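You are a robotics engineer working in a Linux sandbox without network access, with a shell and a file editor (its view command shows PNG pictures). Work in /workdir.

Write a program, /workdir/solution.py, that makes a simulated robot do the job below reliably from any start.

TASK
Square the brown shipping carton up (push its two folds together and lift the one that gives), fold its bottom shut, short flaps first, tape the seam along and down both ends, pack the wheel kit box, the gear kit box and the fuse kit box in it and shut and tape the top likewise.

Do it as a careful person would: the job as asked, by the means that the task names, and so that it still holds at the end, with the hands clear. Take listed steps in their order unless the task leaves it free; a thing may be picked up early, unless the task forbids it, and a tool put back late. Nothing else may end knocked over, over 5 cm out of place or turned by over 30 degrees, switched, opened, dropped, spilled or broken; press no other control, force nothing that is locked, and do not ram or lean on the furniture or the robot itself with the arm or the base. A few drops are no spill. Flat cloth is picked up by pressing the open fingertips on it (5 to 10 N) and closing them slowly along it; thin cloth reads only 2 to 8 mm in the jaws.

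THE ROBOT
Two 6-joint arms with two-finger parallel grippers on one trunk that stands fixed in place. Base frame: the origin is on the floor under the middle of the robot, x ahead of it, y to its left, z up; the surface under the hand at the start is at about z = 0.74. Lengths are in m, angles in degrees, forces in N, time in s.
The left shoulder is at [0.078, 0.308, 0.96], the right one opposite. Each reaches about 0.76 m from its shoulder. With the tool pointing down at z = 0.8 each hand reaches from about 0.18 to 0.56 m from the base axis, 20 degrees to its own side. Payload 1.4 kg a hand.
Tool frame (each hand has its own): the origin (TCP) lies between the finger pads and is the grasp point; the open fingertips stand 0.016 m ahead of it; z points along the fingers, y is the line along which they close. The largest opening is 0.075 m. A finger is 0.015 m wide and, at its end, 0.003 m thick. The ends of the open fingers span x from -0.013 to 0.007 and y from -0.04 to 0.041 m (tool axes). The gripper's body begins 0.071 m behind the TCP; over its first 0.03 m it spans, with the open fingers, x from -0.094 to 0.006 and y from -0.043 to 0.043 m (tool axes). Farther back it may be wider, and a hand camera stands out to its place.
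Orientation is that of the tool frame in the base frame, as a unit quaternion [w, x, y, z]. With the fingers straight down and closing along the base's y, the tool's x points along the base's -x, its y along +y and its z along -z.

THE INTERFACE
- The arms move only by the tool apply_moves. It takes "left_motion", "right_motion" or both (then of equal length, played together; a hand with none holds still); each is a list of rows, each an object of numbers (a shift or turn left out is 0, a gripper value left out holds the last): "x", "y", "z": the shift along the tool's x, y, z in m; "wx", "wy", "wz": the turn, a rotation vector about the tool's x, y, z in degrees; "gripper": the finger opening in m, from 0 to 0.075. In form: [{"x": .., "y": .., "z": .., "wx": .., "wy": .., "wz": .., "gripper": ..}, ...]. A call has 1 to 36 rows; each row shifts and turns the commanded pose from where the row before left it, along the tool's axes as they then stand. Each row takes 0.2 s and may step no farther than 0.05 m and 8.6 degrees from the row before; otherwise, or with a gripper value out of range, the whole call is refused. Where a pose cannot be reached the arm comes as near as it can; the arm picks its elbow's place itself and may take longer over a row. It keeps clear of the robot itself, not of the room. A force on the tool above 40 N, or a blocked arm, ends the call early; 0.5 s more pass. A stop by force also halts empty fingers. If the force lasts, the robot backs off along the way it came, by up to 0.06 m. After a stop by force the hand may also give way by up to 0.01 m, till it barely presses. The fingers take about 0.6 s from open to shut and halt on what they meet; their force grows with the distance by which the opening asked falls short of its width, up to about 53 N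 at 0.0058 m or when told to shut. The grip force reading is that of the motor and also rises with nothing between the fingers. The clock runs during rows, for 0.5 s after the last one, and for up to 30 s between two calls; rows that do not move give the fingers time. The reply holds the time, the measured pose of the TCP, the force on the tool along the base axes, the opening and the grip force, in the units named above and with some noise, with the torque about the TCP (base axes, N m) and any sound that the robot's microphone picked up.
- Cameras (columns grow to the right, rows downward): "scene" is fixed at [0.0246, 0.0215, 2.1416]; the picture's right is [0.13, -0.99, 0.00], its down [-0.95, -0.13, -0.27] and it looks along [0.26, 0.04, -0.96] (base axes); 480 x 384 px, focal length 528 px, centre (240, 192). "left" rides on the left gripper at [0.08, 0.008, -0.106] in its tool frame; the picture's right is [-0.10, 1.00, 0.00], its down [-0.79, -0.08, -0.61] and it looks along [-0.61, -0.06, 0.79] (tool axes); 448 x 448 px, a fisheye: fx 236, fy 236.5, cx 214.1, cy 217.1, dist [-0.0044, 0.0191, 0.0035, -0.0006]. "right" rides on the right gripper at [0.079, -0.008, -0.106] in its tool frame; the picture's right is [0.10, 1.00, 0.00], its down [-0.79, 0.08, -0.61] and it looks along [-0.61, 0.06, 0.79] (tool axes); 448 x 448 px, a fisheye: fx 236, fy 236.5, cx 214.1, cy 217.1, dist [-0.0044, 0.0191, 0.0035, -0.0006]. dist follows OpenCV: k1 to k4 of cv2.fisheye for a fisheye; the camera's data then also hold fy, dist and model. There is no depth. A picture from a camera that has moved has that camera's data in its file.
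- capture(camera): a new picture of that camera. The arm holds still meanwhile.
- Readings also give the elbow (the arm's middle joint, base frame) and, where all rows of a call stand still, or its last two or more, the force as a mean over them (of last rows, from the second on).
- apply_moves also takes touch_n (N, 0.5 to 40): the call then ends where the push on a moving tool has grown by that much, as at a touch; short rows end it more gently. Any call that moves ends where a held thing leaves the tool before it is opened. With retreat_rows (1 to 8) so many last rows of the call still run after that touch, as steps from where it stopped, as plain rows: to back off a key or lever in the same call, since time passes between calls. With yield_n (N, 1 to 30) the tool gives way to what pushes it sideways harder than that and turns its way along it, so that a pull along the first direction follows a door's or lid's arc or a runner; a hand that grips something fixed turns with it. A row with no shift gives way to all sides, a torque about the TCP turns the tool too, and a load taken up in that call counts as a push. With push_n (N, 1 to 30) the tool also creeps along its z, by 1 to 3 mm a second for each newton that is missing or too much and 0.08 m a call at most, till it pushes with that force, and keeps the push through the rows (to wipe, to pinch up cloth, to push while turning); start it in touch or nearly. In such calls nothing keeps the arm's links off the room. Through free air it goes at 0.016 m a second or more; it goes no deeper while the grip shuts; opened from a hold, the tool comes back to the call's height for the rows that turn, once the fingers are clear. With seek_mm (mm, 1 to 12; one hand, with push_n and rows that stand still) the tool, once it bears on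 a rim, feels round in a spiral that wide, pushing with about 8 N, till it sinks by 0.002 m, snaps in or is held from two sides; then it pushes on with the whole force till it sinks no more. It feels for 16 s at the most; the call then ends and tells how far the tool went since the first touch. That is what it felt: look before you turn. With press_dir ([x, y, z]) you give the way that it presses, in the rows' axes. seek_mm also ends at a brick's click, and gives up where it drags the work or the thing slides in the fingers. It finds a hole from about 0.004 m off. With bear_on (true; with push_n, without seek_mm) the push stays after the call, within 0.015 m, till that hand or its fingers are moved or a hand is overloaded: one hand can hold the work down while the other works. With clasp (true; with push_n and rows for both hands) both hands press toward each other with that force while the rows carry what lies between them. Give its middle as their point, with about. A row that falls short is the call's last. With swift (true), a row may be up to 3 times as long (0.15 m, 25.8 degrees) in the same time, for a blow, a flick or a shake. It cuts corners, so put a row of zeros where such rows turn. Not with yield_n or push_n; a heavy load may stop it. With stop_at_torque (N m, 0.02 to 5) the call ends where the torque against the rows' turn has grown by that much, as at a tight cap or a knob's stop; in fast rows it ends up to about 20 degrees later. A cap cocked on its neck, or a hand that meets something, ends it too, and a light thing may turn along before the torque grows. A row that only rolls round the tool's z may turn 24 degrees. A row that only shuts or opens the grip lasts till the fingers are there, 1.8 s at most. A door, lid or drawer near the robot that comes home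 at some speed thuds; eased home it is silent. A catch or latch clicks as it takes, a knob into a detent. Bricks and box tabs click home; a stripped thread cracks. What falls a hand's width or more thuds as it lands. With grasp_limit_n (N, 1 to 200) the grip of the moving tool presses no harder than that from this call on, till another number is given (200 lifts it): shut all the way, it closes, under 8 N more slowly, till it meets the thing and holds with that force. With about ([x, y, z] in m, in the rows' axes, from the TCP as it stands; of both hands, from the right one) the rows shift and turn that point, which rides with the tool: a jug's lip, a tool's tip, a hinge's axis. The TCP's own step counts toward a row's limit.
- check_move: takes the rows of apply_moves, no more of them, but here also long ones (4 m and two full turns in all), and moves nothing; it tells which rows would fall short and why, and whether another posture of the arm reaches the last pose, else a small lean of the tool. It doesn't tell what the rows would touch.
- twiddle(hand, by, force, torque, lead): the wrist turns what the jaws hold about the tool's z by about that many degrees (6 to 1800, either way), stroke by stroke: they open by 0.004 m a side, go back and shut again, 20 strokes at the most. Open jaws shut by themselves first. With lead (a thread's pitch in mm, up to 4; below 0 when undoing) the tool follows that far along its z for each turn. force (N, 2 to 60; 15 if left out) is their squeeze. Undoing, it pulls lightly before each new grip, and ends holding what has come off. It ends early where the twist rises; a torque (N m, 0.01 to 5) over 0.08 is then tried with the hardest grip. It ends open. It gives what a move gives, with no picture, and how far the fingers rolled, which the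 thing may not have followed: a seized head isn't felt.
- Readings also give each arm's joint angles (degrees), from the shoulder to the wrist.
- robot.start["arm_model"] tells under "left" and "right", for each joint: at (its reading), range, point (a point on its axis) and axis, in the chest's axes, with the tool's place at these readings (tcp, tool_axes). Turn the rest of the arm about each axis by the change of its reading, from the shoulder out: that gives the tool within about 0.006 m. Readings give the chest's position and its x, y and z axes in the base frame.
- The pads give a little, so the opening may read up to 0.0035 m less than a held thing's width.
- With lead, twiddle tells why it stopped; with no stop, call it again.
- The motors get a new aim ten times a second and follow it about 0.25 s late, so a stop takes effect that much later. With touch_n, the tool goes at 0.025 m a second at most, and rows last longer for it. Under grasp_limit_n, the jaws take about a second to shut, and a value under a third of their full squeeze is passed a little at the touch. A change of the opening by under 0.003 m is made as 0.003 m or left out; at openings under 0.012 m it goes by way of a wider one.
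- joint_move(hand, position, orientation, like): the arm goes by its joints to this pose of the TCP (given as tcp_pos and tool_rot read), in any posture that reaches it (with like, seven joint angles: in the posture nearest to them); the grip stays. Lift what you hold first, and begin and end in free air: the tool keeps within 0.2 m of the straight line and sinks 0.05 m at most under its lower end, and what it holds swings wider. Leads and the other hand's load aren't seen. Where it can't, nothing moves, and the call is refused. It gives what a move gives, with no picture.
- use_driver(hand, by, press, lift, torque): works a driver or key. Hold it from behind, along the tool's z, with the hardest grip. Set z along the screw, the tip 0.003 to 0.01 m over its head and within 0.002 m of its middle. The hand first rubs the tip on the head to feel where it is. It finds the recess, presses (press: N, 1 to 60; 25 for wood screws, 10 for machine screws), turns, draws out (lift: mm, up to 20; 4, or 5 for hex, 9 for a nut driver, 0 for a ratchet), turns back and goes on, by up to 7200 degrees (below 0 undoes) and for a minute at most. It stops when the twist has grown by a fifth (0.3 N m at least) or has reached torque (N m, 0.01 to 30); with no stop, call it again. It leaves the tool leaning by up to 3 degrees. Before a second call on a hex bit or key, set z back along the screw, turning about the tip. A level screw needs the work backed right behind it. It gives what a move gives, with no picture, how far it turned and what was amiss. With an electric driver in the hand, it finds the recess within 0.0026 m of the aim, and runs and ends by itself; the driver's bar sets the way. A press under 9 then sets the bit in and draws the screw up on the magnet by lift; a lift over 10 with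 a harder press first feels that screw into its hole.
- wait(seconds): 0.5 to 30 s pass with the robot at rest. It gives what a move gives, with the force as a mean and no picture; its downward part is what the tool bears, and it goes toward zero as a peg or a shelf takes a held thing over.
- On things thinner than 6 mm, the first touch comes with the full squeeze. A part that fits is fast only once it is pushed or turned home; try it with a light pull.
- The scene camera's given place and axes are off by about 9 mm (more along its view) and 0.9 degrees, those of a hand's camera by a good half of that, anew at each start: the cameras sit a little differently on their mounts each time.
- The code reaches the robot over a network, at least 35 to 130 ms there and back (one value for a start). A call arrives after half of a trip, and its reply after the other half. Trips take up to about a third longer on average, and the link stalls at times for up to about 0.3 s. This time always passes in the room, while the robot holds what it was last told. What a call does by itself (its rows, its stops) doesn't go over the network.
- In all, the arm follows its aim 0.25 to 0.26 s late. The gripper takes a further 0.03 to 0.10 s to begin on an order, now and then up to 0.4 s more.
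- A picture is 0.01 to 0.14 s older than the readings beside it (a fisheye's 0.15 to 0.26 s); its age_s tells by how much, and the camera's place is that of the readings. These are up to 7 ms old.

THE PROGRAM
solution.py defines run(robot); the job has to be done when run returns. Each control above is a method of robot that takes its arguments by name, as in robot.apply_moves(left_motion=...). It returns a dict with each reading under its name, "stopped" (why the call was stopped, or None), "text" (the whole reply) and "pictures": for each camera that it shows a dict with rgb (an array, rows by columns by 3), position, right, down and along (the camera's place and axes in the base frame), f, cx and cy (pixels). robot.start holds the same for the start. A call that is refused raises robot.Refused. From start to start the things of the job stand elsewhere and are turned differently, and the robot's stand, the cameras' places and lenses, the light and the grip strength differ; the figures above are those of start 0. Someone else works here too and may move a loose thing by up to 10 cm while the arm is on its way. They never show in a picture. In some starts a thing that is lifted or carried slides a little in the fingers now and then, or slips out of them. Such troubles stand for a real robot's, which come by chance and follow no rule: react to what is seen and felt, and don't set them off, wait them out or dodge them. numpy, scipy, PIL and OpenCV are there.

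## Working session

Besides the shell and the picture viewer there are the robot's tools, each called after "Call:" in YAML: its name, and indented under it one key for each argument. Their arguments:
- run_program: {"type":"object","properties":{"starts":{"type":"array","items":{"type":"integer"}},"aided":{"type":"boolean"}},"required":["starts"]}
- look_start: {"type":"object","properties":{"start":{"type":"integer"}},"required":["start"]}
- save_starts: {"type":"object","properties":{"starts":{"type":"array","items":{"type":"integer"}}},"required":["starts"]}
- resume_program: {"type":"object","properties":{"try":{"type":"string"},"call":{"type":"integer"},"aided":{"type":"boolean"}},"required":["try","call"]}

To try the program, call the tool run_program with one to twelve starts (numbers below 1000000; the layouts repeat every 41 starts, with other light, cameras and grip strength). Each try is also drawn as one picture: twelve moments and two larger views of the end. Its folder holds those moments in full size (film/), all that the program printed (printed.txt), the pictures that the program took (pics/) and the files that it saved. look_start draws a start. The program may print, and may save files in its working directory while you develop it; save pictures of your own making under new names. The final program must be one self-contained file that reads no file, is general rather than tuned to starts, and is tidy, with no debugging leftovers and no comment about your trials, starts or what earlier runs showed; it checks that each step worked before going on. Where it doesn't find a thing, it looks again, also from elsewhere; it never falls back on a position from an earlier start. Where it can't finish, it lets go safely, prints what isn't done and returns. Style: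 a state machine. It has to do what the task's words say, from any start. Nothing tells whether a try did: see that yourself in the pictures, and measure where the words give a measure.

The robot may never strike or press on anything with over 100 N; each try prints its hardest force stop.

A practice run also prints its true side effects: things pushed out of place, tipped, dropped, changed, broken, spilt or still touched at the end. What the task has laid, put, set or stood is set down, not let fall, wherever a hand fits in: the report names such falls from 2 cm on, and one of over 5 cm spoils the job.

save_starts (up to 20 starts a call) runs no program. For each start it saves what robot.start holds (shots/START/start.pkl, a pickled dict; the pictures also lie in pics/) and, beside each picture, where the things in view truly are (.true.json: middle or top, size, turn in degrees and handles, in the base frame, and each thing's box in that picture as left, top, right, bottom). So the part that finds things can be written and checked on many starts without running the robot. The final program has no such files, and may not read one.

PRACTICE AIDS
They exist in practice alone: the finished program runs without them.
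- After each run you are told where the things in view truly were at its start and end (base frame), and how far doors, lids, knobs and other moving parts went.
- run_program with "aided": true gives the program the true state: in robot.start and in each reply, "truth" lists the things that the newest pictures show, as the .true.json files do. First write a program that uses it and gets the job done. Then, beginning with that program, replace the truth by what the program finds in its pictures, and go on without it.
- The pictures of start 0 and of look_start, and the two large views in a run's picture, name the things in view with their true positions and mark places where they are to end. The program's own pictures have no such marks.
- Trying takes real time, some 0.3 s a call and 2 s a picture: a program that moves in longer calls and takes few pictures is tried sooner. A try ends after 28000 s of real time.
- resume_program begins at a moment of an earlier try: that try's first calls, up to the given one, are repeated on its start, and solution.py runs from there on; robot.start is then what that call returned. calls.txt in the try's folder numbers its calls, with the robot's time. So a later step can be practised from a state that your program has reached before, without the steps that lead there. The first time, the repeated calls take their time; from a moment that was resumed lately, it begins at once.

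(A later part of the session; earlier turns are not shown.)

```bash
cd /workdir && cat src/c_calib.py src/d_things.py
```

```text
# ---------------------------------------------------------------- pictures

WAYS, VIEW_ROWS = 12, 290


class View:
    """A hand camera's picture, the joint angles that it was taken at, and the camera's pose."""

    def __init__(self, picture, hand, q):
        self.rgb, self.hand, self.q, self.pose = picture['rgb'], hand, q, None
        self.focal, self.centre = np.array([picture['f'], picture['fy']]), np.array([picture['cx'], picture['cy']])
        self.lens = np.r_[picture['dist'][::-1], 1]

    def rays(self, pixels):
        """Directions in the camera's own axes."""
        v = (np.asarray(pixels, float) - self.centre) / self.focal
        radius, angles = np.linalg.norm(v, axis=-1, keepdims=True) + 1e-9, np.linspace(0, 1.5, 400)
        angle = np.interp(radius, angles * np.polyval(self.lens, angles ** 2), angles)
        return np.concatenate([v / radius * np.sin(angle), np.cos(angle)], -1)

    def project(self, points):
        """The rows and the columns at which the points appear."""
        x, y, z = np.moveaxis(self.pose.local(points).astype(np.float32), -1, 0)
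        off = np.sqrt(x * x + y * y) + 1e-9
        angle = np.minimum(np.arctan2(off, z), 1.5)
        scale = angle * np.polyval(self.lens.astype(np.float32), angle * angle) / off
        return np.array([self.centre[1] + self.focal[1] * scale * y, self.centre[0] + self.focal[0] * scale * x])

    def clear(self):
        """Mask of the pixels that show neither the gripper nor the lens's rim."""
        mask = np.zeros(self.rgb.shape[:2], np.uint8)
        cv2.circle(mask, tuple(map(int, self.centre)), 245, 1, -1)
        gripper = [(138, 160), (300, 160), (370, 295), (335, 448), (85, 448), (50, 295)]
        return cv2.fillPoly(mask, [np.array(gripper)], 0)

    def features(self):
        grey = cv2.createCLAHE(2.0, (6, 6)).apply(cv2.cvtColor(self.rgb, cv2.COLOR_RGB2GRAY))
        spots, marks = cv2.SIFT_create(1500, contrastThreshold=0.02).detectAndCompute(grey, self.clear)
        return self.rays([spot.pt for spot in spots]), np.sqrt(marks / marks.sum(1, keepdims=True))

    def edges(self):
        """For each direction and pixel, how much more a step or line runs that way than by chance: sharp, blurred."""
        light = np.log(self.rgb[:VIEW_ROWS].astype(np.float32) + 12)
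        image = light @ np.array([[1 / 3, 1, 0], [1 / 3, -1, 1], [1 / 3, 0, -1]], np.float32)
        y, x = np.mgrid[-8:9, -8:9]
        maps = []
        for way in np.arange(WAYS) * 180 / WAYS:
            along, across = x * cos(way) + y * sin(way), y * cos(way) - x * sin(way)
            bell = np.exp(-along ** 2 / 24 - across ** 2 / 2)
            kernels = bell * across, bell * (across ** 2 - np.average(across ** 2, weights=bell))
            maps.append(np.sqrt(sum(cv2.filter2D(image, -1, 2 * k / np.abs(k).sum()) ** 2 for k in kernels).sum(2)))
        maps = np.array(maps) / (0.04 + 1.3 * cv2.GaussianBlur(np.max(maps, 0), (0, 0), 3))
        maps = (maps - 0.35) * self.clear[:VIEW_ROWS]
        return maps, np.array([cv2.GaussianBlur(layer, (0, 0), 2) for layer in maps])

    def shows(self, points):
        return ndimage.map_coordinates(self.clear[:VIEW_ROWS], self.project(points), order=0) > 0

    def support(self, points, directions, shifts=0.0, rough=False):
        """How well the picture bears out edges that run through the (slightly shifted) points in the directions."""
        run = self.project(points + 1e-3 * directions) - self.project(points)
        way = np.round(np.arctan2(*run) * WAYS / np.pi) % WAYS
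        place = np.broadcast_arrays(way, *self.project(points + shifts))
        return ndimage.map_coordinates(self.edges[rough], place, order=0 if rough else 1)

    def colours(self, points):
        at = self.project(points)
        return np.stack([ndimage.map_coordinates(self.rgb[..., k], at, float, 1) for k in range(3)], -1)


def camera_pose(hand, q, mount, errors):
    """The camera's pose, given the errors of the joints' zeros (6), of its mount's turn (3) and of its place (3)."""
    return forward(hand, q + errors[:6]) @ Pose(mount.p + errors[9:], mount.R @ turned(errors[6:9]))


def matches(views):
    """Spots of the room that two views share: the views' numbers and the ray in each."""
    found, out = [view.features() for view in views], []
    for i, j in itertools.combinations(range(len(views)), 2):
        likeness = found[i][1] @ found[j][1].T
        best = likeness.argmax(1)
        second, first = np.partition(likeness, -2, axis=1)[:, -2:].T
        good = (likeness.argmax(0)[best] == np.arange(len(best))) & (1 - first < 0.6 * (1 - second))
        out.append((np.full(good.sum(), i), np.full(good.sum(), j), found[i][0][good], found[j][0][best[good]]))
    return [np.concatenate(column) for column in zip(*out)]


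def calibrate(views, mounts):
    """The errors of both arms (see camera_pose) with which all views agree best, and the share of spots that agree."""
    i, j, a, b = matches(views)
    n, rows = len(views), np.arange(len(i))
    spread = np.r_[np.tile([1.0, 0.6, 0.6, 1.5, 1.5, 2.5] + [0.4] * 3 + [0.004] * 3, 2),
                   np.tile([0.2] * 3 + [0.0007] * 3, n)]
    x = np.zeros(len(spread))
    for scale in np.geomspace(0.08, 0.002, 12).tolist() + [0.002] * 4:
        R, p, chain = np.zeros((n, 3, 3)), np.zeros((n, 3)), np.c_[np.zeros((6 * n, 24)), np.eye(6 * n)]
        for k, view in enumerate(views):
            first = 12 * HANDS.index(view.hand)
            errors, slack = x[first:first + 12], x[24 + 6 * k:30 + 6 * k]
            pose = camera_pose(view.hand, view.q, mounts[view.hand], errors)
            R[k], p[k] = turned(slack[:3]) @ pose.R, pose.p + slack[3:]
            for m, step in enumerate(1e-3 * np.eye(12)):
                other = camera_pose(view.hand, view.q, mounts[view.hand], errors + step)
                chain[6 * k:6 * k + 6, first + m] = 1e3 * np.r_[rotvec(other.R @ pose.R.T), other.p - pose.p]
        u, v, base = np.einsum('nij,nj->ni', R[i], a), np.einsum('nij,nj->ni', R[j], b), p[j] - p[i]
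        normal = np.cross(u, v)
        size = np.sqrt((np.cross(base, u) ** 2 + np.cross(base, v) ** 2).sum(1))
        miss = (base * normal).sum(1) / size
        shift = normal / size[:, None] - base * (miss / (base ** 2).sum(1))[:, None]
        slope = np.zeros((len(i), n, 6))
        slope[rows, i] = np.c_[np.radians(np.cross(u, np.cross(v, base))) / size[:, None], -shift]
        slope[rows, j] = np.c_[np.radians(np.cross(v, np.cross(base, u))) / size[:, None], shift]
        weight = 1 / (scale * (1 + (miss / scale) ** 2))
        slope = slope.reshape(len(i), -1) * weight[:, None]
        x -= np.linalg.solve(chain.T @ (slope.T @ slope) @ chain + np.diag(spread ** -2),
                             chain.T @ (slope.T @ (miss * weight)) + x / spread ** 2)
    return {hand: x[12 * k:12 * k + 12] for k, hand in enumerate(HANDS)}, np.mean(np.abs(miss) < 0.004)


# ---------------------------------------------------------------- the things

TABLE = 0.736  # its height as the calibrated arms measure it


def ring(corners):
    return np.stack([corners, np.roll(corners, -1, 0)], 1)


def rectangle(length, width, z):
    return np.array([(a * length / 2, b * width / 2, z) for a, b in ((1, 1), (1, -1), (-1, -1), (-1, 1))])


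def circle(x, y, z, radius):
    return ring(np.array([(x, y, z) + radius * heading(a) for a in range(0, 360, 15)]))


def dotted(lines, spacing):
    """Points along the lines, and the lines' directions there."""
    counts = np.maximum(np.round(np.linalg.norm(lines[:, 1] - lines[:, 0], axis=1) / spacing).astype(int), 1)
    share = np.concatenate([(np.arange(n) + 0.5) / n for n in counts])[:, None]
    start, end = np.repeat(lines, counts, 0).transpose(1, 0, 2)
    return start + share * (end - start), unit(end - start)


def hidden(points, eye, panels):
    """Which of the points lie behind one of the panels (four corners each) as seen from the eye."""
    corner, a, b = panels[:, 0], panels[:, 1] - panels[:, 0], panels[:, 3] - panels[:, 0]
    axes = np.linalg.inv(np.stack([a, b, unit(np.cross(a, b))], -1))
    near, far = np.einsum('mij,mj->mi', axes, eye - corner), np.einsum('mij,nmj->nmi', axes, points[:, None] - corner)
    crossed = (near[:, 2] * far[..., 2] < 0) & (np.abs(far[..., 2]) > 0.002)
    hit = near + (far - near) * (near[:, 2] / (near[:, 2] - far[..., 2] + 1e-12))[..., None]
    return (crossed & (np.abs(hit[..., :2] - 0.5) < 0.5).all(-1)).any(1)


class Thing:
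    """Something with a pose, edges (lines) that pictures show and faces (panels) that hide them, in its own axes."""
    spacing = 0.006

    def __init__(self, pose):
        self.pose, self.fit = pose, 0.0

    def but(self, **changes):
        other = copy.copy(self)
        vars(other).update(changes)
        return other

    def moved(self, by, turn=0.0):
        return self.but(pose=Pose(self.pose.p + by, rot(Z, turn) @ self.pose.R))

    @property
    def yaw(self):
        return azimuth(self.pose.R[:, 0])

    def panels(self):
        return np.zeros((0, 4, 3))

    def seen(self, view, lines=None):
        """The points of its edges that face the camera, and their directions."""
        points, directions = dotted(self.pose.at(self.lines() if lines is None else lines), self.spacing)
        free = ~hidden(points, view.pose.p, self.pose.at(self.panels()))
        return points[free], directions[free]

    def support(self, views, lines=None):
        return sum(view.support(*self.seen(view, lines)).sum() for view in views)

    def shifted_best(self, views, step, shifts, turn, turns, rough):
        """Itself at the best of a grid of places and turns around where it is."""
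        grid = np.array(list(itertools.product(np.arange(-shifts, shifts + 1) * step, repeat=2))) @ np.eye(2, 3)
        angles, dots = np.arange(-turns, turns + 1) * turn, [self.seen(view) for view in views]
        scores = np.zeros((len(angles), len(grid)))
        for row, R in zip(scores, (rot(Z, angle) for angle in angles)):
            for view, (points, directions) in zip(views, dots):
                points = self.pose.p + (points - self.pose.p) @ R.T
                row += view.support(points, directions @ R.T, grid[:, None], rough).sum(1)
        i, j = np.unravel_index(scores.argmax(), scores.shape)
        shown = sum(view.shows(points).sum() for view, (points, _) in zip(views, dots))
        return self.moved(grid[j], angles[i]).but(fit=scores[i, j] / max(shown, 30))

    def snapped(self, views, reach=0.02, swing=10):
        """Itself, moved on the table to where its edges lie on those of the pictures; fit tells how well."""
        turn = math.degrees(0.004 / np.linalg.norm(self.lines()[..., :2], axis=-1).max()) if swing else 0
        thing = self.shifted_best(views, 0.004, round(reach / 0.004), turn, round(swing / (turn or 1)), True)
        thing = thing.shifted_best(views, 0.0015, 3, turn / 3, 3, False)
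        return thing.shifted_best(views, 0.0005, 2, turn / 9, 2, False)

    def candidates(self, views, count, period=360):
        """The places on the table that its level edges fit best."""
        cell = 0.004
        cells = np.stack(np.meshgrid(np.arange(0.15, 0.8, cell), np.arange(-0.85, 0.45, cell), [0], indexing='ij'), -1)
        cells = cells[:, :, 0]
        ways = np.array([heading(way * 180 / WAYS) for way in range(WAYS)])[:, None]

        @functools.cache
        def plan(z):
            total, count = np.zeros((WAYS,) + cells.shape[:2], np.float32), 1
            for view in views:
                shown = view.shows(cells + z * Z) & (np.linalg.norm(cells + z * Z - view.pose.p, axis=-1) < 0.55)
                total[:, shown] += view.support(cells[shown] + z * Z, ways, rough=True)
                count = count + shown
            return np.pad(total / count, [(0, 0), (64, 64), (64, 64)]).astype(np.float32)

        points, directions = dotted(self.pose.at(self.outline()), 1.5 * self.spacing)
        angles = np.arange(0, period, math.degrees(0.006 / np.linalg.norm((points - self.pose.p)[:, :2], axis=1).max()))
        scores = np.zeros((len(angles),) + cells.shape[:2], np.float32)
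        for score, angle in zip(scores, angles):
            spots = 64 + np.round((points - self.pose.p) @ rot(Z, angle).T / cell).astype(int)
            for (i, j, _), z, direction in zip(spots, np.round(points[:, 2] / 0.003) * 0.003, directions):
                way = round((azimuth(direction) + angle) * WAYS / 180) % WAYS
                score += plan(z)[way, i:i + score.shape[0], j:j + score.shape[1]]
        peaks = np.argwhere(scores == ndimage.maximum_filter(scores, (7, 7, 7), mode='wrap'))
        peaks = peaks[np.argsort(-scores[tuple(peaks.T)])[:count]]
        return [self.moved((cells[i, j] - self.pose.p) * [1, 1, 0], angles[k]) for k, i, j in peaks]

    def outline(self):
        return self.lines()


class Kit(Thing):
    """A small box with a white label on its top; its pose is that of its foot."""
    spacing = 0.005

    def __init__(self, name, size, hue):
        super().__init__(Pose([0, 0, TABLE + 0.008], np.eye(3)))
        self.name, self.size, self.hue = name, size, hue

    def outline(self):
        length, width, height = self.size
        return np.vstack([ring(rectangle(length - rim, width - rim, height)) for rim in (0, 0.009)])

    def lines(self):
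        top, foot = rectangle(*self.size), rectangle(*self.size[:2], 0)
        return np.vstack([self.outline(), ring(foot), np.stack([foot, top], 1)])

    def panels(self):
        top, foot = ring(rectangle(*self.size)), ring(rectangle(*self.size[:2], 0))
        return np.vstack([np.hstack([top, foot[:, ::-1]]), top[None, :, 0]])

    def tinted(self, views):
        """The share of its top's rim that has its colour."""
        length, width, height = self.size
        rim = dotted(self.pose.at(ring(rectangle(length - 0.004, width - 0.004, height))), self.spacing)[0]
        rgb = np.vstack([view.colours(rim[view.shows(rim)]) for view in views] + [np.zeros((1, 3))])
        hue, saturation, _ = cv2.cvtColor(rgb[None].astype(np.float32), cv2.COLOR_RGB2HSV)[0].T
        return np.mean((np.abs(wrap(hue - self.hue)) < 30) & (saturation > 0.25))


class Gun(Thing):
    """The tape gun on its side: x runs from the handle to the nose, and the origin is at the handle's height."""
    ROLL, ROLLER, GRIP, CENTRE = (0.036, 0.009, 0), (0.14, -0.0505, 0), (-0.05, -0.017, 0), (0.015, 0, 0)

    def __init__(self):
        super().__init__(Pose([0, 0, TABLE + 0.029], np.eye(3)))

    def lines(self):
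        handle = ring(rectangle(0.122, 0.025, 0.01)) + (-0.089, -0.017, 0)
        return np.vstack([handle] + [circle(*self.ROLL[:2], 0.024, radius) for radius in (0.055, 0.038)])


class Carton(Thing):
    """A tube of four walls with a flap at either end of each: x runs along it, z to its bottom end.

    spread is the angle between the front and the left wall (90 when square); flaps[end][wall] are the flaps' angles
    inward, for the ends (bottom, top) and the walls (left, back, right, front).
    """
    spacing = 0.008
    LENGTH, WIDTH, FLAP, CARD = 0.22, 0.15, 0.075, 0.003
    HINGE = (0.047, 0.051, 0.047, 0.051)

    def __init__(self):
        super().__init__(Pose([0, 0, TABLE + 0.0065], np.column_stack([Y, -Z, -X])))
        self.spread, self.flaps = 2.0, np.zeros((2, 4))

    def base(self, wall):
        """The middle of a wall, the direction along it and its outward normal, in the carton's axes."""
        across, along = self.WIDTH / 2 * heading(self.spread), self.LENGTH / 2 * X
        corners = [along + across, along - across, -along - across, -along + across]
        a, b = corners[wall], corners[(wall + 1) % 4]
        normal = np.cross(Z, unit(b - a))
        return (a + b) / 2 + self.CARD / 2 * normal, (b - a) / 2, normal

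    def wall(self, wall):
        middle, half, _ = self.base(wall)
        rise = self.HINGE[wall] * Z
        return middle + np.array([-half - rise, half - rise, half + rise, -half + rise])

    def flap(self, end, wall):
        middle, half, normal = self.base(wall)
        out, angle = (1 - 2 * end) * Z, self.flaps[end, wall]
        half, leaf = half - self.CARD * unit(half), self.FLAP * (cos(angle) * out - sin(angle) * normal)
        return middle + self.HINGE[wall] * out + np.array([-half, half, half + leaf, -half + leaf])

    def panels(self):
        return np.array([self.wall(w) for w in range(4)] + [self.flap(e, w) for e in range(2) for w in range(4)])

    def lines(self):
        if self.spread < 10:
            return self.outline()
        panels = self.panels()
        return np.vstack([panels[:4, 1:3]] + [ring(flap) for flap in panels[4:]])

    def outline(self):
        """Of the flat carton: the upper layer."""
        return np.vstack([self.wall(0)[None, 1:3]] + [ring(self.flap(e, w)) for e in range(2) for w in range(2)])

    def rested(self):
        """Itself, lifted or lowered to touch the table."""
        return self.moved((TABLE + self.CARD / 2 - self.pose.at(self.panels())[..., 2].min()) * Z)


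def kits():
    return [Kit('wheel kit box', (0.09, 0.055, 0.034), 215), Kit('gear kit box', (0.095, 0.052, 0.04), 20),
            Kit('fuse kit box', (0.075, 0.045, 0.028), 125)]
```

```bash
cd /workdir && cat lib.py t_find.py geo3.py starts.py tools_view.py last.sh lg.sh vp.sh build.sh dev.py
```

```text
import pickle, sys, time, glob, os
for _f in ('a_arms','b_rig','c_calib','d_things'): exec(compile(open('/workdir/src/%s.py'%_f).read(),_f,'exec'))
def draw(view,things,s=2,rows=290,color=(0,255,0)):
    im=cv2.resize(view.rgb[:rows,:,::-1],None,fx=s,fy=s,interpolation=cv2.INTER_CUBIC)
    for k,t in enumerate(things):
        for v,u in view.project(t.seen(view)[0]).T: cv2.circle(im,(int((u+.5)*s*4),int((v+.5)*s*4)),3,[(0,255,0),(255,0,255),(255,255,0),(0,0,255),(255,0,0)][k%5],-1,cv2.LINE_AA,2)
    return im
from tools_view import grid
exec(open('lib.py').read()); import starts
src=open('t_cal2.py').read(); exec(src[src.index('def load'):src.index('WORK=')])
ims=[]
for s in (32,25,14):
    V,M=load(s); V=V[:8]+V[13:21]; E,_=calibrate(V,M); T={t['name']:t for d in pickle.load(open('runs/044_start%s/data.pkl'%s,'rb')) for t in d['truth']}
    for v in V: v.pose=camera_pose(v.hand,v.q,M[v.hand],E[v.hand])
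    t=time.time(); [v.edges for v in V]; print('edges %.1f'%(time.time()-t)); F=[]
    for th,name,per in [(Carton(),'brown shipping carton',360),(Gun(),'red tape gun',360)]+[(k,k.name,180) for k in kits()]:
        t=time.time(); C=th.candidates(V,4,per); t1=time.time(); C=sorted([c.snapped(V,0.004,3) for c in C],key=lambda c:-c.fit); tr=T[name]
        print(s,name,tr['centre'],tr['yaw'],'%.1fs %.1fs'%(t1-t,time.time()-t1),[(c.pose.p[:2].round(3).tolist(),round(c.yaw),round(c.fit,2),round(c.tinted(V),2) if hasattr(c,'hue') else '') for c in C]); F.append(C[0])
    ims+=[draw(V[k],F,1.7,230) for k in (0,13)]
grid(ims,'v/a.png',2,1)
"""clearance model on src/"""
def hand_pts(w):
    P=[]
    for s in (-1,1):
        P+=[(-0.003,s*(w/2+0.0015),0.012,0.003),(0.003,s*(w/2+0.012),-0.03,0.004),(-0.03,s*(w/2+0.012),-0.03,0.004)]
        P+=[(x,s*0.043,z,0.004) for x in (-0.09,-0.044,0.002) for z in (-0.075,-0.098)]
    P+=[(-0.044,0,-0.125,0.032),(-0.044,0,-0.167,0.042),(0.08,0,-0.112,0.02),(0.03,0,-0.112,0.01)]
    return np.array(P)
def arm_pts(h,q,w=0.02):
    H=hand_pts(w); J,_,G=links(h,q)
    A=[np.r_[J[3],0.042]]+[np.r_[J[2]+(J[3]-J[2])*t,0.035] for t in (0,0.2,0.4,0.6,0.8)]+[np.r_[J[1]+(J[2]-J[1])*t,0.04] for t in (0,0.33,0.66)]
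    return np.vstack([np.c_[G.at(H[:,:3]),H[:,3]],A])
def boxd(P,c,half,R=np.eye(3)):
    d=np.abs((P[:,:3]-c)@R)-half
    return np.linalg.norm(np.maximum(d,0),axis=1)+np.minimum(d.max(1),0)-P[:,3]
def B(x0,x1,y0,y1,z0,z1): return (np.array([x0+x1,y0+y1,z0+z1])/2,np.array([x1-x0,y1-y0,z1-z0])/2,np.eye(3))
def room(W,kits=True):
    x,y=W; Rl=rot(Z,3.4)@rot(Y,20)
    r=dict(table=B(x-0.2,x+0.5,y-0.875,y+0.1,0.6,0.74),kits=B(x-0.115,x+0.12,y-0.05,y+0.05,0.7,0.79),bench=B(x-0.2,x+0.5,y+0.14,y+0.8,0.6,0.85),board=B(x-0.14,x+0.12,y+0.155,y+0.36,0.6,0.88),heatgun=B(x+0.17,x+0.35,y+0.33,y+0.5,0.6,1.15),
      leaflet=(np.array([x+0.178,y-0.157,0.74])+Rl@np.array([0.02,0,0.14]),np.array([0.02,0.21,0.142]),Rl),slab=B(-0.3,0.16,-0.45,0.45,0.85,0.91),mast=B(-0.05,0.05,-0.05,0.05,0.9,1.6))
    if not kits: del r['kits']
    return r
def clear(P,obs):
    d={k:boxd(P[:-3] if k=='slab' else P,*v).min() for k,v in obs.items()}; k=min(d,key=d.get); return d[k],k
def apart(A,B): return (np.linalg.norm(A[:,None,:3]-B[None,:,:3],axis=2)-A[:,None,3]-B[None,:,3]).min()
import json
def things(s):
    T={}
    for c in ['scene','right','left']:
        for t in json.load(open(f'shots/{s}/pics/000_{c}.true.json'))['things']: T[t['name']]=t
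    return T
import sys, cv2, numpy as np
def up(path, out, s=3, crop=None):
    im=cv2.imread(path)
    if crop: im=im[crop[1]:crop[3],crop[0]:crop[2]]
    cv2.imwrite(out, cv2.resize(im,None,fx=s,fy=s,interpolation=cv2.INTER_CUBIC))
def grid(paths,out,cols=3,s=1.0,crop=None,labels=None):
    ims=[]
    for i,p in enumerate(paths):
        im=cv2.imread(p) if isinstance(p,str) else p
        if crop: im=im[crop[1]:crop[3],crop[0]:crop[2]]
        im=cv2.resize(im,None,fx=s,fy=s,interpolation=cv2.INTER_CUBIC if s>1 else cv2.INTER_AREA)
        l=labels[i] if labels else (p[-22:] if isinstance(p,str) else str(i))
        cv2.putText(im,str(l),(3,14),0,0.45,(0,0,0),3);cv2.putText(im,str(l),(3,14),0,0.45,(0,255,255),1)
        ims.append(im)
    h=max(i.shape[0] for i in ims); w=max(i.shape[1] for i in ims)
    rows=(len(ims)+cols-1)//cols
    G=np.zeros((rows*h,cols*w,3),np.uint8)
    for i,im in enumerate(ims):
        r,c=divmod(i,cols); G[r*h:r*h+im.shape[0],c*w:c*w+im.shape[1]]=im
    cv2.imwrite(out,G)
#!/bin/bash
ls -d /workdir/runs/* | sort -V | tail -1
#!/bin/bash
cat ${RUN:-$(./last.sh)}/log.txt | tail -${1:-200}
#!/bin/bash
# vp.sh cam n cols scale [crop]  -> v/a.png of last n pictures of that camera in last run
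python3 -c "
from tools_view import *
import glob,subprocess
d='${RUN}' or subprocess.check_output('./last.sh').decode().strip()
p=sorted(glob.glob(d+'/pics/*$1.png'))[-$2:]
grid(p,'v/a.png',$3,$4,${5:-None},[x.split('/')[-1][:-4] for x in p])"
#!/bin/bash
# usage: build.sh exp/file.py [runs/xxx/ck_name.pkl]
(cat core.py dev.py; if [ -n "$2" ]; then echo "CHECKPOINT = '$(base64 -w0 $2)'"; else echo "CHECKPOINT = None"; fi; cat $1) > solution.py
python3 -c "import ast;ast.parse(open('solution.py').read())"
[ -n "$2" ] && python3 -c "import pickle;print('call',pickle.load(open('$2','rb'))['n'])"; date

# ---------------------------------------------------------------- development only
import pickle, base64, json
_LOG = []
def log(*a):
    if not _LOG: _LOG.append(open('log.txt', 'w'))
    print(*a, file=_LOG[0], flush=True)
def f3(v): return '[' + ' '.join('%.4f' % a for a in v) + ']'
def f1(v): return '[' + ' '.join('%.1f' % a for a in v) + ']'
def f0(v): return '[' + ' '.join('%.0f' % a for a in v) + ']'
class Counted:
    def __init__(s, robot, n=0):
        s.robot, s.n, s.start, s.Refused = robot, n, robot.start, robot.Refused
    def __getattr__(s, name):
        f = getattr(s.robot, name)
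        def call(**k):
            s.n += 1
            r = f(**k)
            extra = [l for l in r['text'].split('\n') if l and not l.startswith(('time', 'left_', 'right_', 'chest', 'left joints', 'right joints'))]
            if extra and name != 'capture': log('   >>', extra)
            return r
        return call
QUIET = [False]
def show(g, hands):
    if QUIET[0] and not g.reading['stopped']: return
    for h in hands:
        P, G = g.pose(h), g.goal[h]
        log('#%d t%.0f %s p%s e%s er%s F%s g%.1f q%s %s' % (g.robot.n, g.reading['time'], h[0], f3(P.p), f0((P.p - G.p) * 1000), f1(rotvec(P.R @ G.R.T)), f0(g.reading[h + '_force']), 1000 * g.reading[h + '_grip_width'], f0(np.delete(g.reading[h + '_joint angles'], 2)), g.reading['stopped'] or ''))
_play = Rig.play
def _logged(g, rows, options):
    ok = _play(g, rows, options); show(g, rows[0]); return ok
Rig.play = _logged
def save(g, name, memory=None):
    st = {k: v for k, v in g.__dict__.items() if k != 'robot'}
    st['reading'] = {k: v for k, v in g.reading.items() if k not in ('pictures', 'truth')}
    for k in ('goal', 'sent'): st[k] = {h: (v.p, v.R, v.wrench) for h, v in st[k].items()}
    pickle.dump(dict(rig=st, n=g.robot.n, memory=memory, name=name), open('ck_%s.pkl' % name, 'wb'))
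    log('== checkpoint', name, 'call', g.robot.n)
def rig(robot):
    if not CHECKPOINT: return Rig(Counted(robot)), None
    ck = pickle.loads(base64.b64decode(CHECKPOINT)); g = Rig.__new__(Rig); g.__dict__.update(ck['rig'])
    for k in ('goal', 'sent'): setattr(g, k, {h: Goal(*v) for h, v in ck['rig'][k].items()})
    g.robot = Counted(robot, ck['n']); return g, ck['memory']
def cap(g, cam='scene'): return g.robot.capture(camera=cam)
def find(rep, name):
    for t in rep.get('truth', []):
        if t['name'] == name: return t
def part(rep, name): return find(rep, ('brown shipping carton ' + name).strip())
def walls(rep):
    c = find(rep, 'brown shipping carton'); out = []
    for t in rep.get('truth', []):
        if 'carton' in t['name'] and 'now' in t:
            w = t['name'].split()[3:]
            out.append('%s%s=%.0f' % (w[0][0].upper(), w[1][0], t['now']))
    log('      ', 'C %s y%s t%s' % (c['centre'], c['yaw'], c['tilt']) if c else '', ' '.join(sorted(out)))
    return rep
def boxframe(rep):
    l, r = part(rep, 'left wall'), part(rep, 'right wall')
    l, r = np.array(l['centre']), np.array(r['centre'])
    return (l + r) / 2, unit((l - r) * [1, 1, 0])
```

```bash
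cd /workdir && for f in common e15 e18 e22 e23 e24 e27 e28 e34 c1; do echo "#### $f"; cat exp/$f.py; done
```

```text
#### common
def facing(h, p, n, lean, tilt):
    t = np.cross(Z, n); k = np.dot(unit((p - shoulder(h)) * [1, 1, 0]), t)
    return rot(n, tilt * k) @ down(azimuth(-n), lean)
class Flap:
    def __init__(s, h, H, n, lean=35, tilt=14):
        s.h, s.H, s.n = h, H, n; s.R = facing(h, H, n, lean, tilt)
    def __call__(s, d, z, F=0.0, Fz=0.0):
        return touch(s.H + z * Z + (0.003 - d) * s.n, s.R, (-0.01, 0, 0.016), F * s.n + Fz * Z)
class Side(Flap):
    def __init__(s, h, H, n, along, pitch=45, roll=0):
        s.h, s.H, s.n = h, H, n; s.R = rot(np.cross(Z, n), roll) @ down(azimuth(along), pitch)
    def __call__(s, d, z, F=0.0, Fz=0.0):
        return touch(s.H + z * Z + (0.006 - d) * s.n, s.R, (0, 0, 0.016), F * s.n + Fz * Z)
def crease(g, A, B, k=1.0, zb=0.0, z0=0.058, hold=0):
    g.move({A.h: A(-0.03, z0), B.h: B(-0.03, zb)}, step=0.02)
    K = [(0, z0, 1.5, 0), (0.02, z0, 4, 0), (0.04, z0 - 0.003, 7, 0), (0.05, 0.042, 4.5, 2), (0.06, 0.026, 3, 3), (0.06, 0.006, 1, 4)]
    g.move(*[{A.h: A(d, z, k * F, k * Fz), B.h: B(0, zb, k * F)} for d, z, F, Fz in K], step=0.01)
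    if hold: g.wait(hold)
    walls(cap(g))
    g.move({A.h: A(0.045, 0.05), B.h: B(0, zb)}, {A.h: A(-0.01, 0.07), B.h: B(-0.02, zb)}, step=0.02)
    return walls(cap(g))
class Fork:
    def __init__(s, c, u, along, pitch=42, h='left'):
        s.h = h; s.u = u; s.v = np.cross(u, Z); s.H = c + 0.077 * s.v + 0.051 * Z + along * u; s.pitch = pitch
    def __call__(s, d, z, F=0.0, Fz=0.0, roll=0.0, w=0.06, Fn=0.0):
        R = rot(s.u, roll) @ down(azimuth(-s.u), s.pitch)
        G = touch(s.H + z * Z - d * s.v, R, (0, w / 2, 0.014), F * s.v + Fz * Z)
        return G.loaded(G.p + R @ [0, -w / 2, 0.014], Fn * Z)
GRIP_AT = np.array([0.19, -0.0335, 0.0])
def gun(roller, u, elev, force=(0, 0, 0), roll=0.0, weight=4.3):
    e = math.radians(elev)
    xg = -math.cos(e) * u - math.sin(e) * Z; yg = -math.sin(e) * u + math.cos(e) * Z
    G = rot(u, roll) @ np.column_stack([xg, yg, np.cross(xg, yg)])
    roller = np.asarray(roller, float)
    return Goal(roller - G @ GRIP_AT, G @ down(180, -20)).loaded(roller - G @ [0.125, -0.05, 0], -weight * Z).loaded(roller, np.asarray(force, float))
def gun_seen(g):
    P = g.pose('right'); G = P.R @ down(180, -20).T
    return P.p + G @ GRIP_AT, G
def gunlog(g, r, c, u):
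    p, G = gun_seen(g); v = np.cross(u, Z); d = p - c
    t = find(r, 'red tape gun')
    log('     roller s%.3f v%.3f z%.3f E%.0f tiltroll%.1f' % (d @ u, d @ v, d[2], math.degrees(math.atan2(-G[2, 0], -G[:, 0] @ u)), math.degrees(math.asin(G[2, 2]))), {k: t[k] for k in t if k not in ('name', 'box', 'size')} if t else '', [x['name'] for x in r.get('truth', []) if 'tape' in x['name'] and 'gun' not in x['name']])
def take_gun(g, c, yaw, extra=0):
    Rg = rot(Z, yaw); hp = np.array(c) + Rg @ np.array([-0.05, -0.017, 0]); R = Rg @ down(180 + extra, -20)
    g.move(dict(right=Goal(hp + 0.12 * Z, R)), arc=True, step=0.04, turn=7, grip=dict(right=0.06))
    g.move(dict(right=Goal(hp - 0.001 * Z, R)), step=0.02)
    g.grip('right', 0.0)
    g.move(dict(right=Goal(hp + 0.15 * Z, R).loaded(hp + Rg @ [0.065, 0.016, 0], -4.3 * Z)), step=0.02)
def put_gun(g, c, yaw):
    Rg = rot(Z, yaw); hp = np.array(c) + Rg @ np.array([-0.05, -0.017, 0]); R = Rg @ down(180, -20)
    held = lambda dz: Goal(hp + dz * Z, R).loaded(hp + Rg @ [0.065, 0.016, 0], -4.3 * Z)
    g.move(dict(right=held(0.15)), arc=True, step=0.04, turn=7)
    g.move(dict(right=held(0.01)), dict(right=Goal(hp, R)), step=0.02)
    g.grip('right', 0.06)
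    g.move(dict(right=Goal(hp + 0.15 * Z, R)))
def inspect(g, c, u):
    g.move(dict(left=g.goal['left'].free().shifted(0.06 * Z), right=Goal([0.4, -0.42, 1.0], down(40, 25))), arc=True, grip=dict(left=0.075, right=0.075))
    g.move(dict(left=Goal(c + 0.12 * u + 0.09 * Z, down(azimuth(-u), 30)), right=Goal(c - 0.15 * u - 0.03 * np.cross(u, Z) + 0.07 * Z, down(azimuth(u) - 55, 35))), arc=True, rest=2)
    cap(g, 'left'); cap(g, 'right'); walls(cap(g))
#### e15
def run(robot):
    g = Rig(robot)
    C = np.array([0.425, -0.16, 0.74]); w = 0.075
    L = C + 0.11 * Y; Rf = C - 0.26 * Y
    RL = down(0, 0, -35); RR = down(0, 0, -3); lo = (0, -w / 2, 0.016); hi = (0, w / 2, 0.016)
    g.go(left=tip_cmd('left', L + 0.055 * Y + 0.06 * Z, RL), right=tip_cmd('right', Rf - 0.015 * Y + 0.06 * Z, RR), lg=0, rg=0)
    g.go(left=tip_cmd('left', L + 0.045 * Y, RL, 6 * Z), right=tip_cmd('right', Rf - 0.015 * Y, RR, 6 * Z), step=0.01)
    L = L + 0.045 * Y; Rf = Rf + 0.045 * Y; H = Rf + 0.15 * Y
    g.go(left=tip_cmd('left', L, RL, 6 * Z + 4 * Y), right=tip_cmd('right', Rf - 0.005 * Y, RR, 3 * Z - 8 * Y), step=0.01)
    for F in (8, 12, 16, 20, 24, 28, 32):
        g.go(left=tip_cmd('left', L, RL, 5 * Z + F * Y), right=tip_cmd('right', Rf - 0.005 * Y + 0.02 * Z, RR, -F * Y - 2 * Z), step=0.008)
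        r = g.cap('scene'); walls(r)
        if wall(r) > 4: break
    else: return
    def both(a):
        t = math.radians(a); f = np.interp(a, [8, 20, 40, 90], [F, 8, 4, 2])
        e = -math.cos(t) * Y + math.sin(t) * Z; n = -math.sin(t) * Y - math.cos(t) * Z
        return tip_cmd('left', L, down(0, 0, -35 - max(a - 30, 0) / 4), 5 * Z + f * Y), tip_cmd('right', H + 0.15 * e - 0.005 * Y - np.interp(a, [8, 90], [0.003, 0.02]) * Z, down(0, 0, np.interp(a, [8, 45, 100], [-3, 5, 20])), -f * Y)
    def sweep(A):
        P = [both(a) for a in A]
        g.play({'left': [p[0] for p in P], 'right': [p[1] for p in P]})
        walls(g.cap('scene'))
    sweep(np.linspace(10, 45, 10)); sweep(np.linspace(50, 112, 13)); sweep(np.linspace(106, 40, 10))
    def fork(a):
        t = math.radians(a); corner = H + 0.15 * (-math.cos(t) * Y + math.sin(t) * Z) + 0.007 * Z
        lam = np.interp(a, [30, 90, 155], [50, 42, 15]); R = down(0, 0, lam); k = math.radians(lam); s = 0.05 * math.sin(max(t, 1.2) - k) / math.sin(max(t, 1.2))
        up = np.interp(a, [30, 80, 95], [0.012, 0.008, 0])
        return pt_cmd('right', corner + s * Y + up * Z, R, (0, 0.025, 0.016), np.interp(a, [70, 100], [0, 2]) * unit(-Y * np.interp(a, [90, 120], [1, 0]) + Z))
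    g.go(right=(g.cmd['right'][0] - 0.05 * Y + 0.02 * Z, None))
    p, R = fork(45)
    g.go(right=(p - 0.05 * Y + 0.02 * Z, R), rg=0.05)
    walls(g.cap('scene'))
    g.go(right=(p, R), step=0.015)
    A = np.linspace(50, 112, 14)
    g.play({'left': [both(a)[0] for a in A], 'right': [fork(a) for a in A]})
    walls(g.cap('scene')); g.cap('right')
    g.go(left=tip_cmd('left', L + 0.05 * Y + 0.06 * Z, down(0, 0, -55)))
    g.go(left=(L + 0.2 * Y + 0.22 * Z - 0.05 * X, down(0, 0, -20)))
    walls(g.cap('scene'))
    g.play({'right': [fork(a) for a in np.linspace(115, 153, 12)]})
    walls(g.cap('scene'))
    g.play({'right': [fork(a) for a in np.linspace(150, 85, 16)]})
    walls(g.cap('scene'))
    g.go(right=(g.cmd['right'][0] + 0.06 * Z - 0.06 * Y, None), step=0.012)
    robot.wait(seconds=2)
    walls(g.cap('scene'))
#### e18
def run(robot):
    g = Rig(robot)
    c = np.array([0.437 - 0.025, -0.125, 0.818])
    def cl(c, turned, pitch, gap, F=0, load=0):
        b = 0.012 * rot(Y, turned) @ Z
        return dict(left=clasp('left', c - b - 0.005 * Z, 0, pitch, 38, gap, F, load), right=clasp('right', c + b, 0, pitch, 38, gap, F, load))
    g.go(**cl(c + 0.1 * Z, 0, 55, 0.05), lg=0, rg=0)
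    g.go(**cl(c, 0, 55, 0.02))
    g.go(**cl(c, 0, 55, 0.0, 5), step=0.008)
    for dz, pitch, turned in ((0.04, 45, 10), (0.08, 25, 35), (0.105, 0, 75), (0.105, -15, 85)):
        g.go(**cl(c + dz * Z, turned, pitch, 0.0, 5, 0.5), step=0.012, turn=4)
    r = g.cap('scene'); walls(r); cstate(r)
    g.go(**cl(c + 0.065 * Z, 90, -15, 0.0, 5, 0), step=0.008)
    g.go(**cl(c + 0.065 * Z, 90, -10, 0.03), step=0.008)
    r = g.cap('scene'); walls(r); cstate(r)
    Hh = {h: np.array(part(r, h + ' wall')['centre']) + 0.05 * Z for h in ('left', 'right')}
    def pose(h, a, r, off=0.0):
        s = 1 if h == 'left' else -1; t = math.radians(a); n = s * Y
        e = math.cos(t) * Z - math.sin(t) * n; m = math.cos(t) * n + math.sin(t) * Z
        return pt_cmd(h, Hh[h] - 0.022 * s * X + r * e + (0.006 + off) * m, rot(Y, -15) @ down(-90 * s, np.interp(a, [0, 90], [40, 28])), (-0.003, 0, 0.016), (1.5 if not off else 0) * m)
    g.go(left=(g.cmd['left'][0] + 0.08 * Z + 0.04 * Y, down(0, 15, -35)), right=(g.cmd['right'][0] + 0.08 * Z - 0.04 * Y, down(0, 15, 35)))
    g.go(left=pose('left', 0, 0.055, 0.04), right=pose('right', 0, 0.055, 0.04))
    def sweep(A, r):
        g.play({h: [pose(h, a, r) for a in A] for h in Hh})
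        rep = g.cap('scene'); walls(rep); cstate(rep); return rep
    g.go(left=pose('left', 0, 0.055), right=pose('right', 0, 0.055), step=0.012)
    if abs(wall(sweep(np.linspace(0, 45, 8), 0.055)) - 90) > 15: return
    sweep(np.linspace(50, 95, 8), 0.05)
    sweep(np.linspace(85, 10, 8), 0.05)
    sweep(np.linspace(20, 120, 14), 0.05)
    sweep(np.linspace(125, 150, 6), 0.045)
    sweep(np.linspace(140, 50, 10), 0.05)
    robot.wait(seconds=3)
    walls(g.cap('scene'))
#### e22
def run(robot):
    g = Rig(robot)
    r = g.cap('scene'); walls(r)
    def ends(r):
        c, u = boxframe(r); return Flap('left', c + 0.111 * u + 0.047 * Z, u), Flap('right', c - 0.111 * u + 0.047 * Z, -u)
    L, R = ends(r)
    g.go(left=(g.cmd['left'][0] + 0.08 * Z + 0.04 * Y, down(0, 15, -35)), right=(g.cmd['right'][0] + 0.08 * Z - 0.04 * Y, down(0, 15, 35)))
    g.go(left=L(-0.04, 0.03), right=R(-0.04, 0.062), lg=0.055, rg=0.055)
    L, R = ends(crease(g, R, L))
    L, R = ends(crease(g, L, R))
    both = lambda *a: dict(left=L(*a), right=R(*a))
    chain(g, [both(0.01, 0.075)], step=0.02)
    chain(g, [both(0.045, 0.045, 1, 1), both(0.058, 0.0, 0, 4), both(0.045, -0.04, -1, 4)], step=0.01)
    walls(g.cap('scene'))
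    chain(g, [both(0.03, -0.06, -2, 4)], step=0.01)
    walls(g.cap('scene'))
    chain(g, [both(0.018, -0.065, -3, 4)], step=0.01)
    walls(g.cap('scene'))
    chain(g, [both(0.045, -0.04), both(0.058, 0), both(0.045, 0.05), both(0.0, 0.1)], step=0.015)
    r = g.cap('scene'); walls(r); cstate(r)
#### e23
def run(robot):
    g = Rig(robot)
    r = g.cap('scene'); c, u = boxframe(r)
    def pinch(c, u, dz=0):
        v = np.cross(u, Z); return pt_cmd('left', c - 0.077 * v + 0.05 * u + (0.10 + dz) * Z, down(az(-u), 40), (0, 0, 0))
    g.go(right=([0.36, -0.38, 1.03], down(50, 25)), left=pinch(c, u, 0.07), lg=0.05)
    g.go(left=pinch(c, u), step=0.015)
    g.grip('left', 0.0, grasp_limit_n=15)
    c1, u1 = np.array([0.42, -0.09, c[2]]), rot(Z, 132) @ X
    g.go(left=pinch(c1, u1, 0.006), step=0.01, turn=3)
    g.go(left=pinch(c1, u1), lg=0.0)
    g.grip('left', 0.04, grasp_limit_n=200)
    g.go(left=pinch(c1, u1, 0.07))
    r = g.cap('scene'); walls(r)
    if abs(az(boxframe(r)[1]) - 130) > 12: return
    def sides(r):
        c, u = boxframe(r); v = np.cross(u, Z)
        return Side('left', c + 0.077 * v + 0.051 * Z + 0.01 * u, v, -u, 45, 8), Flap('right', c - 0.077 * v + 0.051 * Z, -v, 45)
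    L, R = sides(r)
    g.go(left=L(-0.04, 0.12), lg=0.0)
    g.go(right=R(-0.05, 0.1), rg=0.055)
    L, R = sides(crease(g, R, L, 1.5))
    L, R = sides(crease(g, L, R, 1.5))
    g.cap('left')
#### e24
def run(robot):
    g = Rig(robot)
    r = g.cap('scene'); walls(r)
    def ends(r, a=35, b=35):
        c, u = boxframe(r); return Flap('left', c + 0.111 * u + 0.047 * Z, u, a), Flap('right', c - 0.111 * u + 0.047 * Z, -u, b)
    L, R = ends(r)
    both = lambda *a: dict(left=L(*a), right=R(*a))
    def fl():
        r = g.cap('scene'); log('   t%.1f' % g.last['time'], [part(r, h + ' bottom flap')['now'] for h in ('left', 'right')]); return r
    chain(g, [both(0.01, 0.075)], step=0.02, show=False)
    for hold in (0, 0, 0, 10, 30):
        chain(g, [both(0.045, 0.045, 1, 1), both(0.058, 0.0, 0, 4), both(0.052, -0.018, -1, 4)], step=0.015, show=False)
        fl()
        if hold: g.last = robot.wait(seconds=hold); fl()
        chain(g, [both(0.058, 0), both(0.05, 0.055)], step=0.015, show=False)
        fl()
    g.last = robot.wait(seconds=10); r = fl()
    for a, b in ((8, 38), (38, 8)):
        L, R = ends(r)
        chain(g, [both(0.058, 0.0, 0, 4), both(0.045, -0.035, -1, 4)], step=0.015, show=False)
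        L, R = ends(r, a, b)
        chain(g, [both(0.035, -0.04, -3, 3)], step=0.015); fl()
        chain(g, [both(0.02, -0.04, -5, 2)], step=0.015); fl()
        chain(g, [both(0.01, -0.04, -7, 2)], step=0.015); fl()
        L, R = ends(r)
        chain(g, [both(0.045, -0.035), both(0.058, 0), both(0.05, 0.055)], step=0.015, show=False)
        r = fl()
    chain(g, [both(0.0, 0.1)], step=0.02)
    walls(g.cap('scene'))
#### e27
def run(robot):
    g, _ = rig(robot)
    r = walls(cap(g))
    def sides(r):
        c, u = boxframe(r); v = np.cross(u, Z)
        return Fork(c, u, 0.045), Flap('right', c - 0.077 * v + 0.051 * Z + 0.04 * u, -v, 45)
    L, R = sides(r)
    g.move(dict(left=L(-0.013, 0.11, w=0.03), right=R(-0.03, 0.09)), grip=dict(left=0.03))
    g.move(dict(left=L(-0.013, 0.025, w=0.03), right=R(-0.03, 0.058)), step=0.02)
    z0 = 0.058; k = 1.5
    K = [(0, z0, 1.5, 0), (0.02, z0, 4, 0), (0.04, z0 - 0.003, 6, 0), (0.045, 0.042, 4, 2), (0.05, 0.026, 2.5, 3), (0.05, 0.004, 0, 5)]
    g.move(*[dict(right=R(d, z, k * F, k * Fz), left=L(0, 0.025, k * F, w=0.03, roll=5)) for d, z, F, Fz in K], step=0.01)
    g.wait(4)
    walls(cap(g))
    g.move(dict(right=R(0.04, 0.04), left=L(-0.005, 0.04, w=0.03)), dict(right=R(-0.02, 0.05), left=L(-0.01, 0.058, w=0.03, roll=15)), step=0.02)
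    r = walls(cap(g))
    save(g, 'front')
    L, R = sides(r)
    g.move(dict(left=L(-0.012, z0, roll=15), right=R(-0.015, -0.01)), grip=dict(left=0.06), step=0.02)
    K = [(0, z0, 1.5, 0), (0.02, z0, 4, 0), (0.04, z0 - 0.003, 6, 0), (0.047, 0.042, 4, 2)]
    g.move(*[dict(left=L(d, z, k * F, k * Fz, roll=15), right=R(0, -0.01, k * F)) for d, z, F, Fz in K], step=0.01)
    walls(cap(g))
    g.move(dict(left=L(0.047, 0.026, 3, 5, roll=5, Fn=2), right=R(0, -0.01, 3)), dict(left=L(0.047, 0.004, 0, 8, Fn=8), right=R(-0.005, -0.01)), step=0.01)
    walls(cap(g))
    g.move(dict(right=R(-0.06, 0.05)))
    r = walls(cap(g)); cap(g, 'left'); cap(g, 'right')
    save(g, 'held', boxframe(r))
#### e28
def run(robot):
    g, _ = rig(robot)
    r = walls(cap(g))
    def sides(r):
        c, u = boxframe(r); v = np.cross(u, Z)
        return Fork(c, u, 0.045), Flap('right', c - 0.077 * v + 0.051 * Z + 0.04 * u, -v, 45)
    L, R = sides(r); z0 = 0.055; k = 1.5
    g.move(dict(left=L(-0.012, 0.1, w=0.03, roll=15)))
    g.move(dict(left=L(-0.03, 0.1, roll=35, w=0), right=R(-0.015, -0.005)), dict(left=L(-0.03, z0, roll=35, w=0), right=R(-0.015, -0.005)), grip=dict(left=0.0), step=0.02)
    K = [(0, z0, 1.5, 0), (0.02, z0, 4, 0.5), (0.045, z0 - 0.003, 6, 1), (0.052, 0.042, 4, 2), (0.055, 0.026, 2.5, 3), (0.055, 0.004, 0, 5)]
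    for i in (0, 3):
        g.move(*[dict(left=L(d - 0.006, z, k * F, k * Fz, roll=35, w=0), right=R(0, -0.005, k * F)) for d, z, F, Fz in K[i:i + 3]], step=0.01)
        walls(cap(g))
    g.wait(4)
    g.move(dict(left=L(0.04, 0.05, roll=30, w=0), right=R(-0.02, 0)), dict(left=L(0.04, 0.085, w=0), right=R(-0.06, 0.05)))
    r = walls(cap(g)); L, R = sides(r)
    g.move(dict(left=L(0.042, 0.075, w=0.07)), grip=dict(left=0.07), rest=2)
    cap(g, 'left')
    g.move(dict(left=L(0.042, 0.03, w=0.07)), dict(left=L(0.042, 0.004, 0, 8, w=0.07, Fn=8)), step=0.01)
    r = walls(cap(g)); cap(g, 'left'); cap(g, 'right')
    g.wait(0.5)
    save(g, 'held', boxframe(r))
#### e34
def run(robot):
    g, (c, u) = rig(robot)
    def P(s, z): return c + s * u + z * Z
    top = 0.053 + 0.012; end = 0.111 + 0.012
    def look(): gunlog(g, {}, c, u)
    def G(s, z, E, F=(0, 0, 0)): return dict(right=gun(P(s, z), u, E, F))
    def go(*k, step=0.005): g.move(*k, step=step, turn=4); look()
    go(G(-end, 0.005, 100, -6 * u))
    go(G(-end, 0.05, 100, -6 * u))
    go(G(-end, 0.062, 100, -3 * u), G(-0.11, 0.07, 98), G(-0.094, 0.07, 95))
    go(G(-0.092, top, 95, 6 * Z - 1 * u))
    go(G(-0.08, top, 90, 8 * Z - 1 * u))
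    go(G(-0.04, top, 75, 8 * Z))
    L = Fork(c, u, 0.055)
    g.move(dict(left=L(0.042, 0.03, w=0.07)))
    g.move(dict(left=L(-0.03, 0.04, w=0.0, roll=35)), grip=dict(left=0))
    g.move(dict(left=L(0.012, 0.02, w=0.0, roll=35)), dict(left=L(0.012, 0.003, 0, 16, w=0.0, roll=35)), step=0.012)
    go(G(0.04, top, 60, 8 * Z), G(0.10, top, 35, 8 * Z), step=0.008)
    g.wait(0.5); save(g, 'nearend', (c, u))
    go(G(0.115, top, 30, 7 * Z))
    go(G(0.125, top, 30, 3 * Z))
    go(G(0.132, 0.06, 30))
    go(G(0.13, 0.035, 30))
    go(G(end, 0.035, 30, 6 * u))
    go(G(end, 0.015, 30, 6 * u))
    go(G(end, -0.01, 30, 6 * u))
    go(G(end, -0.01, 57, 4 * u))
    go(G(end + 0.04, 0.0, 55))
    g.move(G(end + 0.04, 0.12, 55), step=0.02)
    g.move(dict(right=gun([0.42, -0.4, 1.0], u, 60)), step=0.03)
    put_gun(g, [0.43, -0.52, 0.769], 19)
    inspect(g, c, u)
    g.wait(0.5); save(g, 'taped', (c, u))
#### c1
POSES = {'left': [[24, 15, 85, 61, 91, 88], [36, 21, 91, 41, 104, 20], [49, 14, 98, 41, 110, 49], [5, 36, 69, 66, 43, -54], [30, 32, 50, 77, 87, 28], [43, 17, 110, 6, 73, -31], [51, 2, 96, 62, 106, -17], [32, 15, 96, 43, 92, -1], [38, -6, 130, 22, 98, -1], [40, 30, 84, 39, 68, -59], [32, 44, 56, 61, 74, 4], [12, 20, 87, 63, 73, 23], [20, 42, 72, 41, 51, -21]], 'right': [[35, -10, 113, 57, 117, 41], [54, 35, 78, 61, 129, 18], [8, 22, 77, 69, 84, 37], [9, 11, 95, 52, 89, -11], [45, -41, 136, 53, 114, -3], [1, -13, 137, 16, 77, -21], [19, 4, 90, 70, 87, -31], [27, 11, 79, 75, 104, -5], [3, -12, 151, -4, 73, 46], [16, 6, 108, 44, 70, -39], [30, 6, 109, 40, 111, 24], [38, 34, 74, 65, 109, -36], [44, 2, 96, 67, 118, 58]]}
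def run(robot):
    g, _ = rig(robot); QUIET[0] = True; D = []
    park = dict(left=Goal([0.3, 0.42, 1.03], down(0, 20)), right=Goal([0.3, -0.5, 1.03], down(-30, 20)))
    g.move(park, arc=True, step=0.04, turn=7)
    def snap(h, tag):
        rd = {k: v for k, v in g.reading.items() if k.startswith(h)}
        r = cap(g, h); D.append(dict(h=h, tag=tag, reading=rd, pic=r['pictures'][h], truth=r.get('truth')))
    snap('scene', 's')
    for h in HANDS:
        for q in POSES[h]:
            g.move({h: Goal(*forward(h, np.array(q, float)))}, arc=True, step=0.04, turn=7, rest=1); snap(h, 'p')
        q = np.array(POSES[h][-1], float)
        for d in (4, -4):
            g.move({h: Goal(*forward(h, q + d))}, {h: Goal(*forward(h, q))}, rest=1); snap(h, 'back%d' % d)
        g.move({h: g.goal[h].shifted(0.05 * Z)}, {h: park[h]}, arc=True, step=0.04, turn=7)
    pickle.dump(D, open('data.pkl', 'wb'))
```

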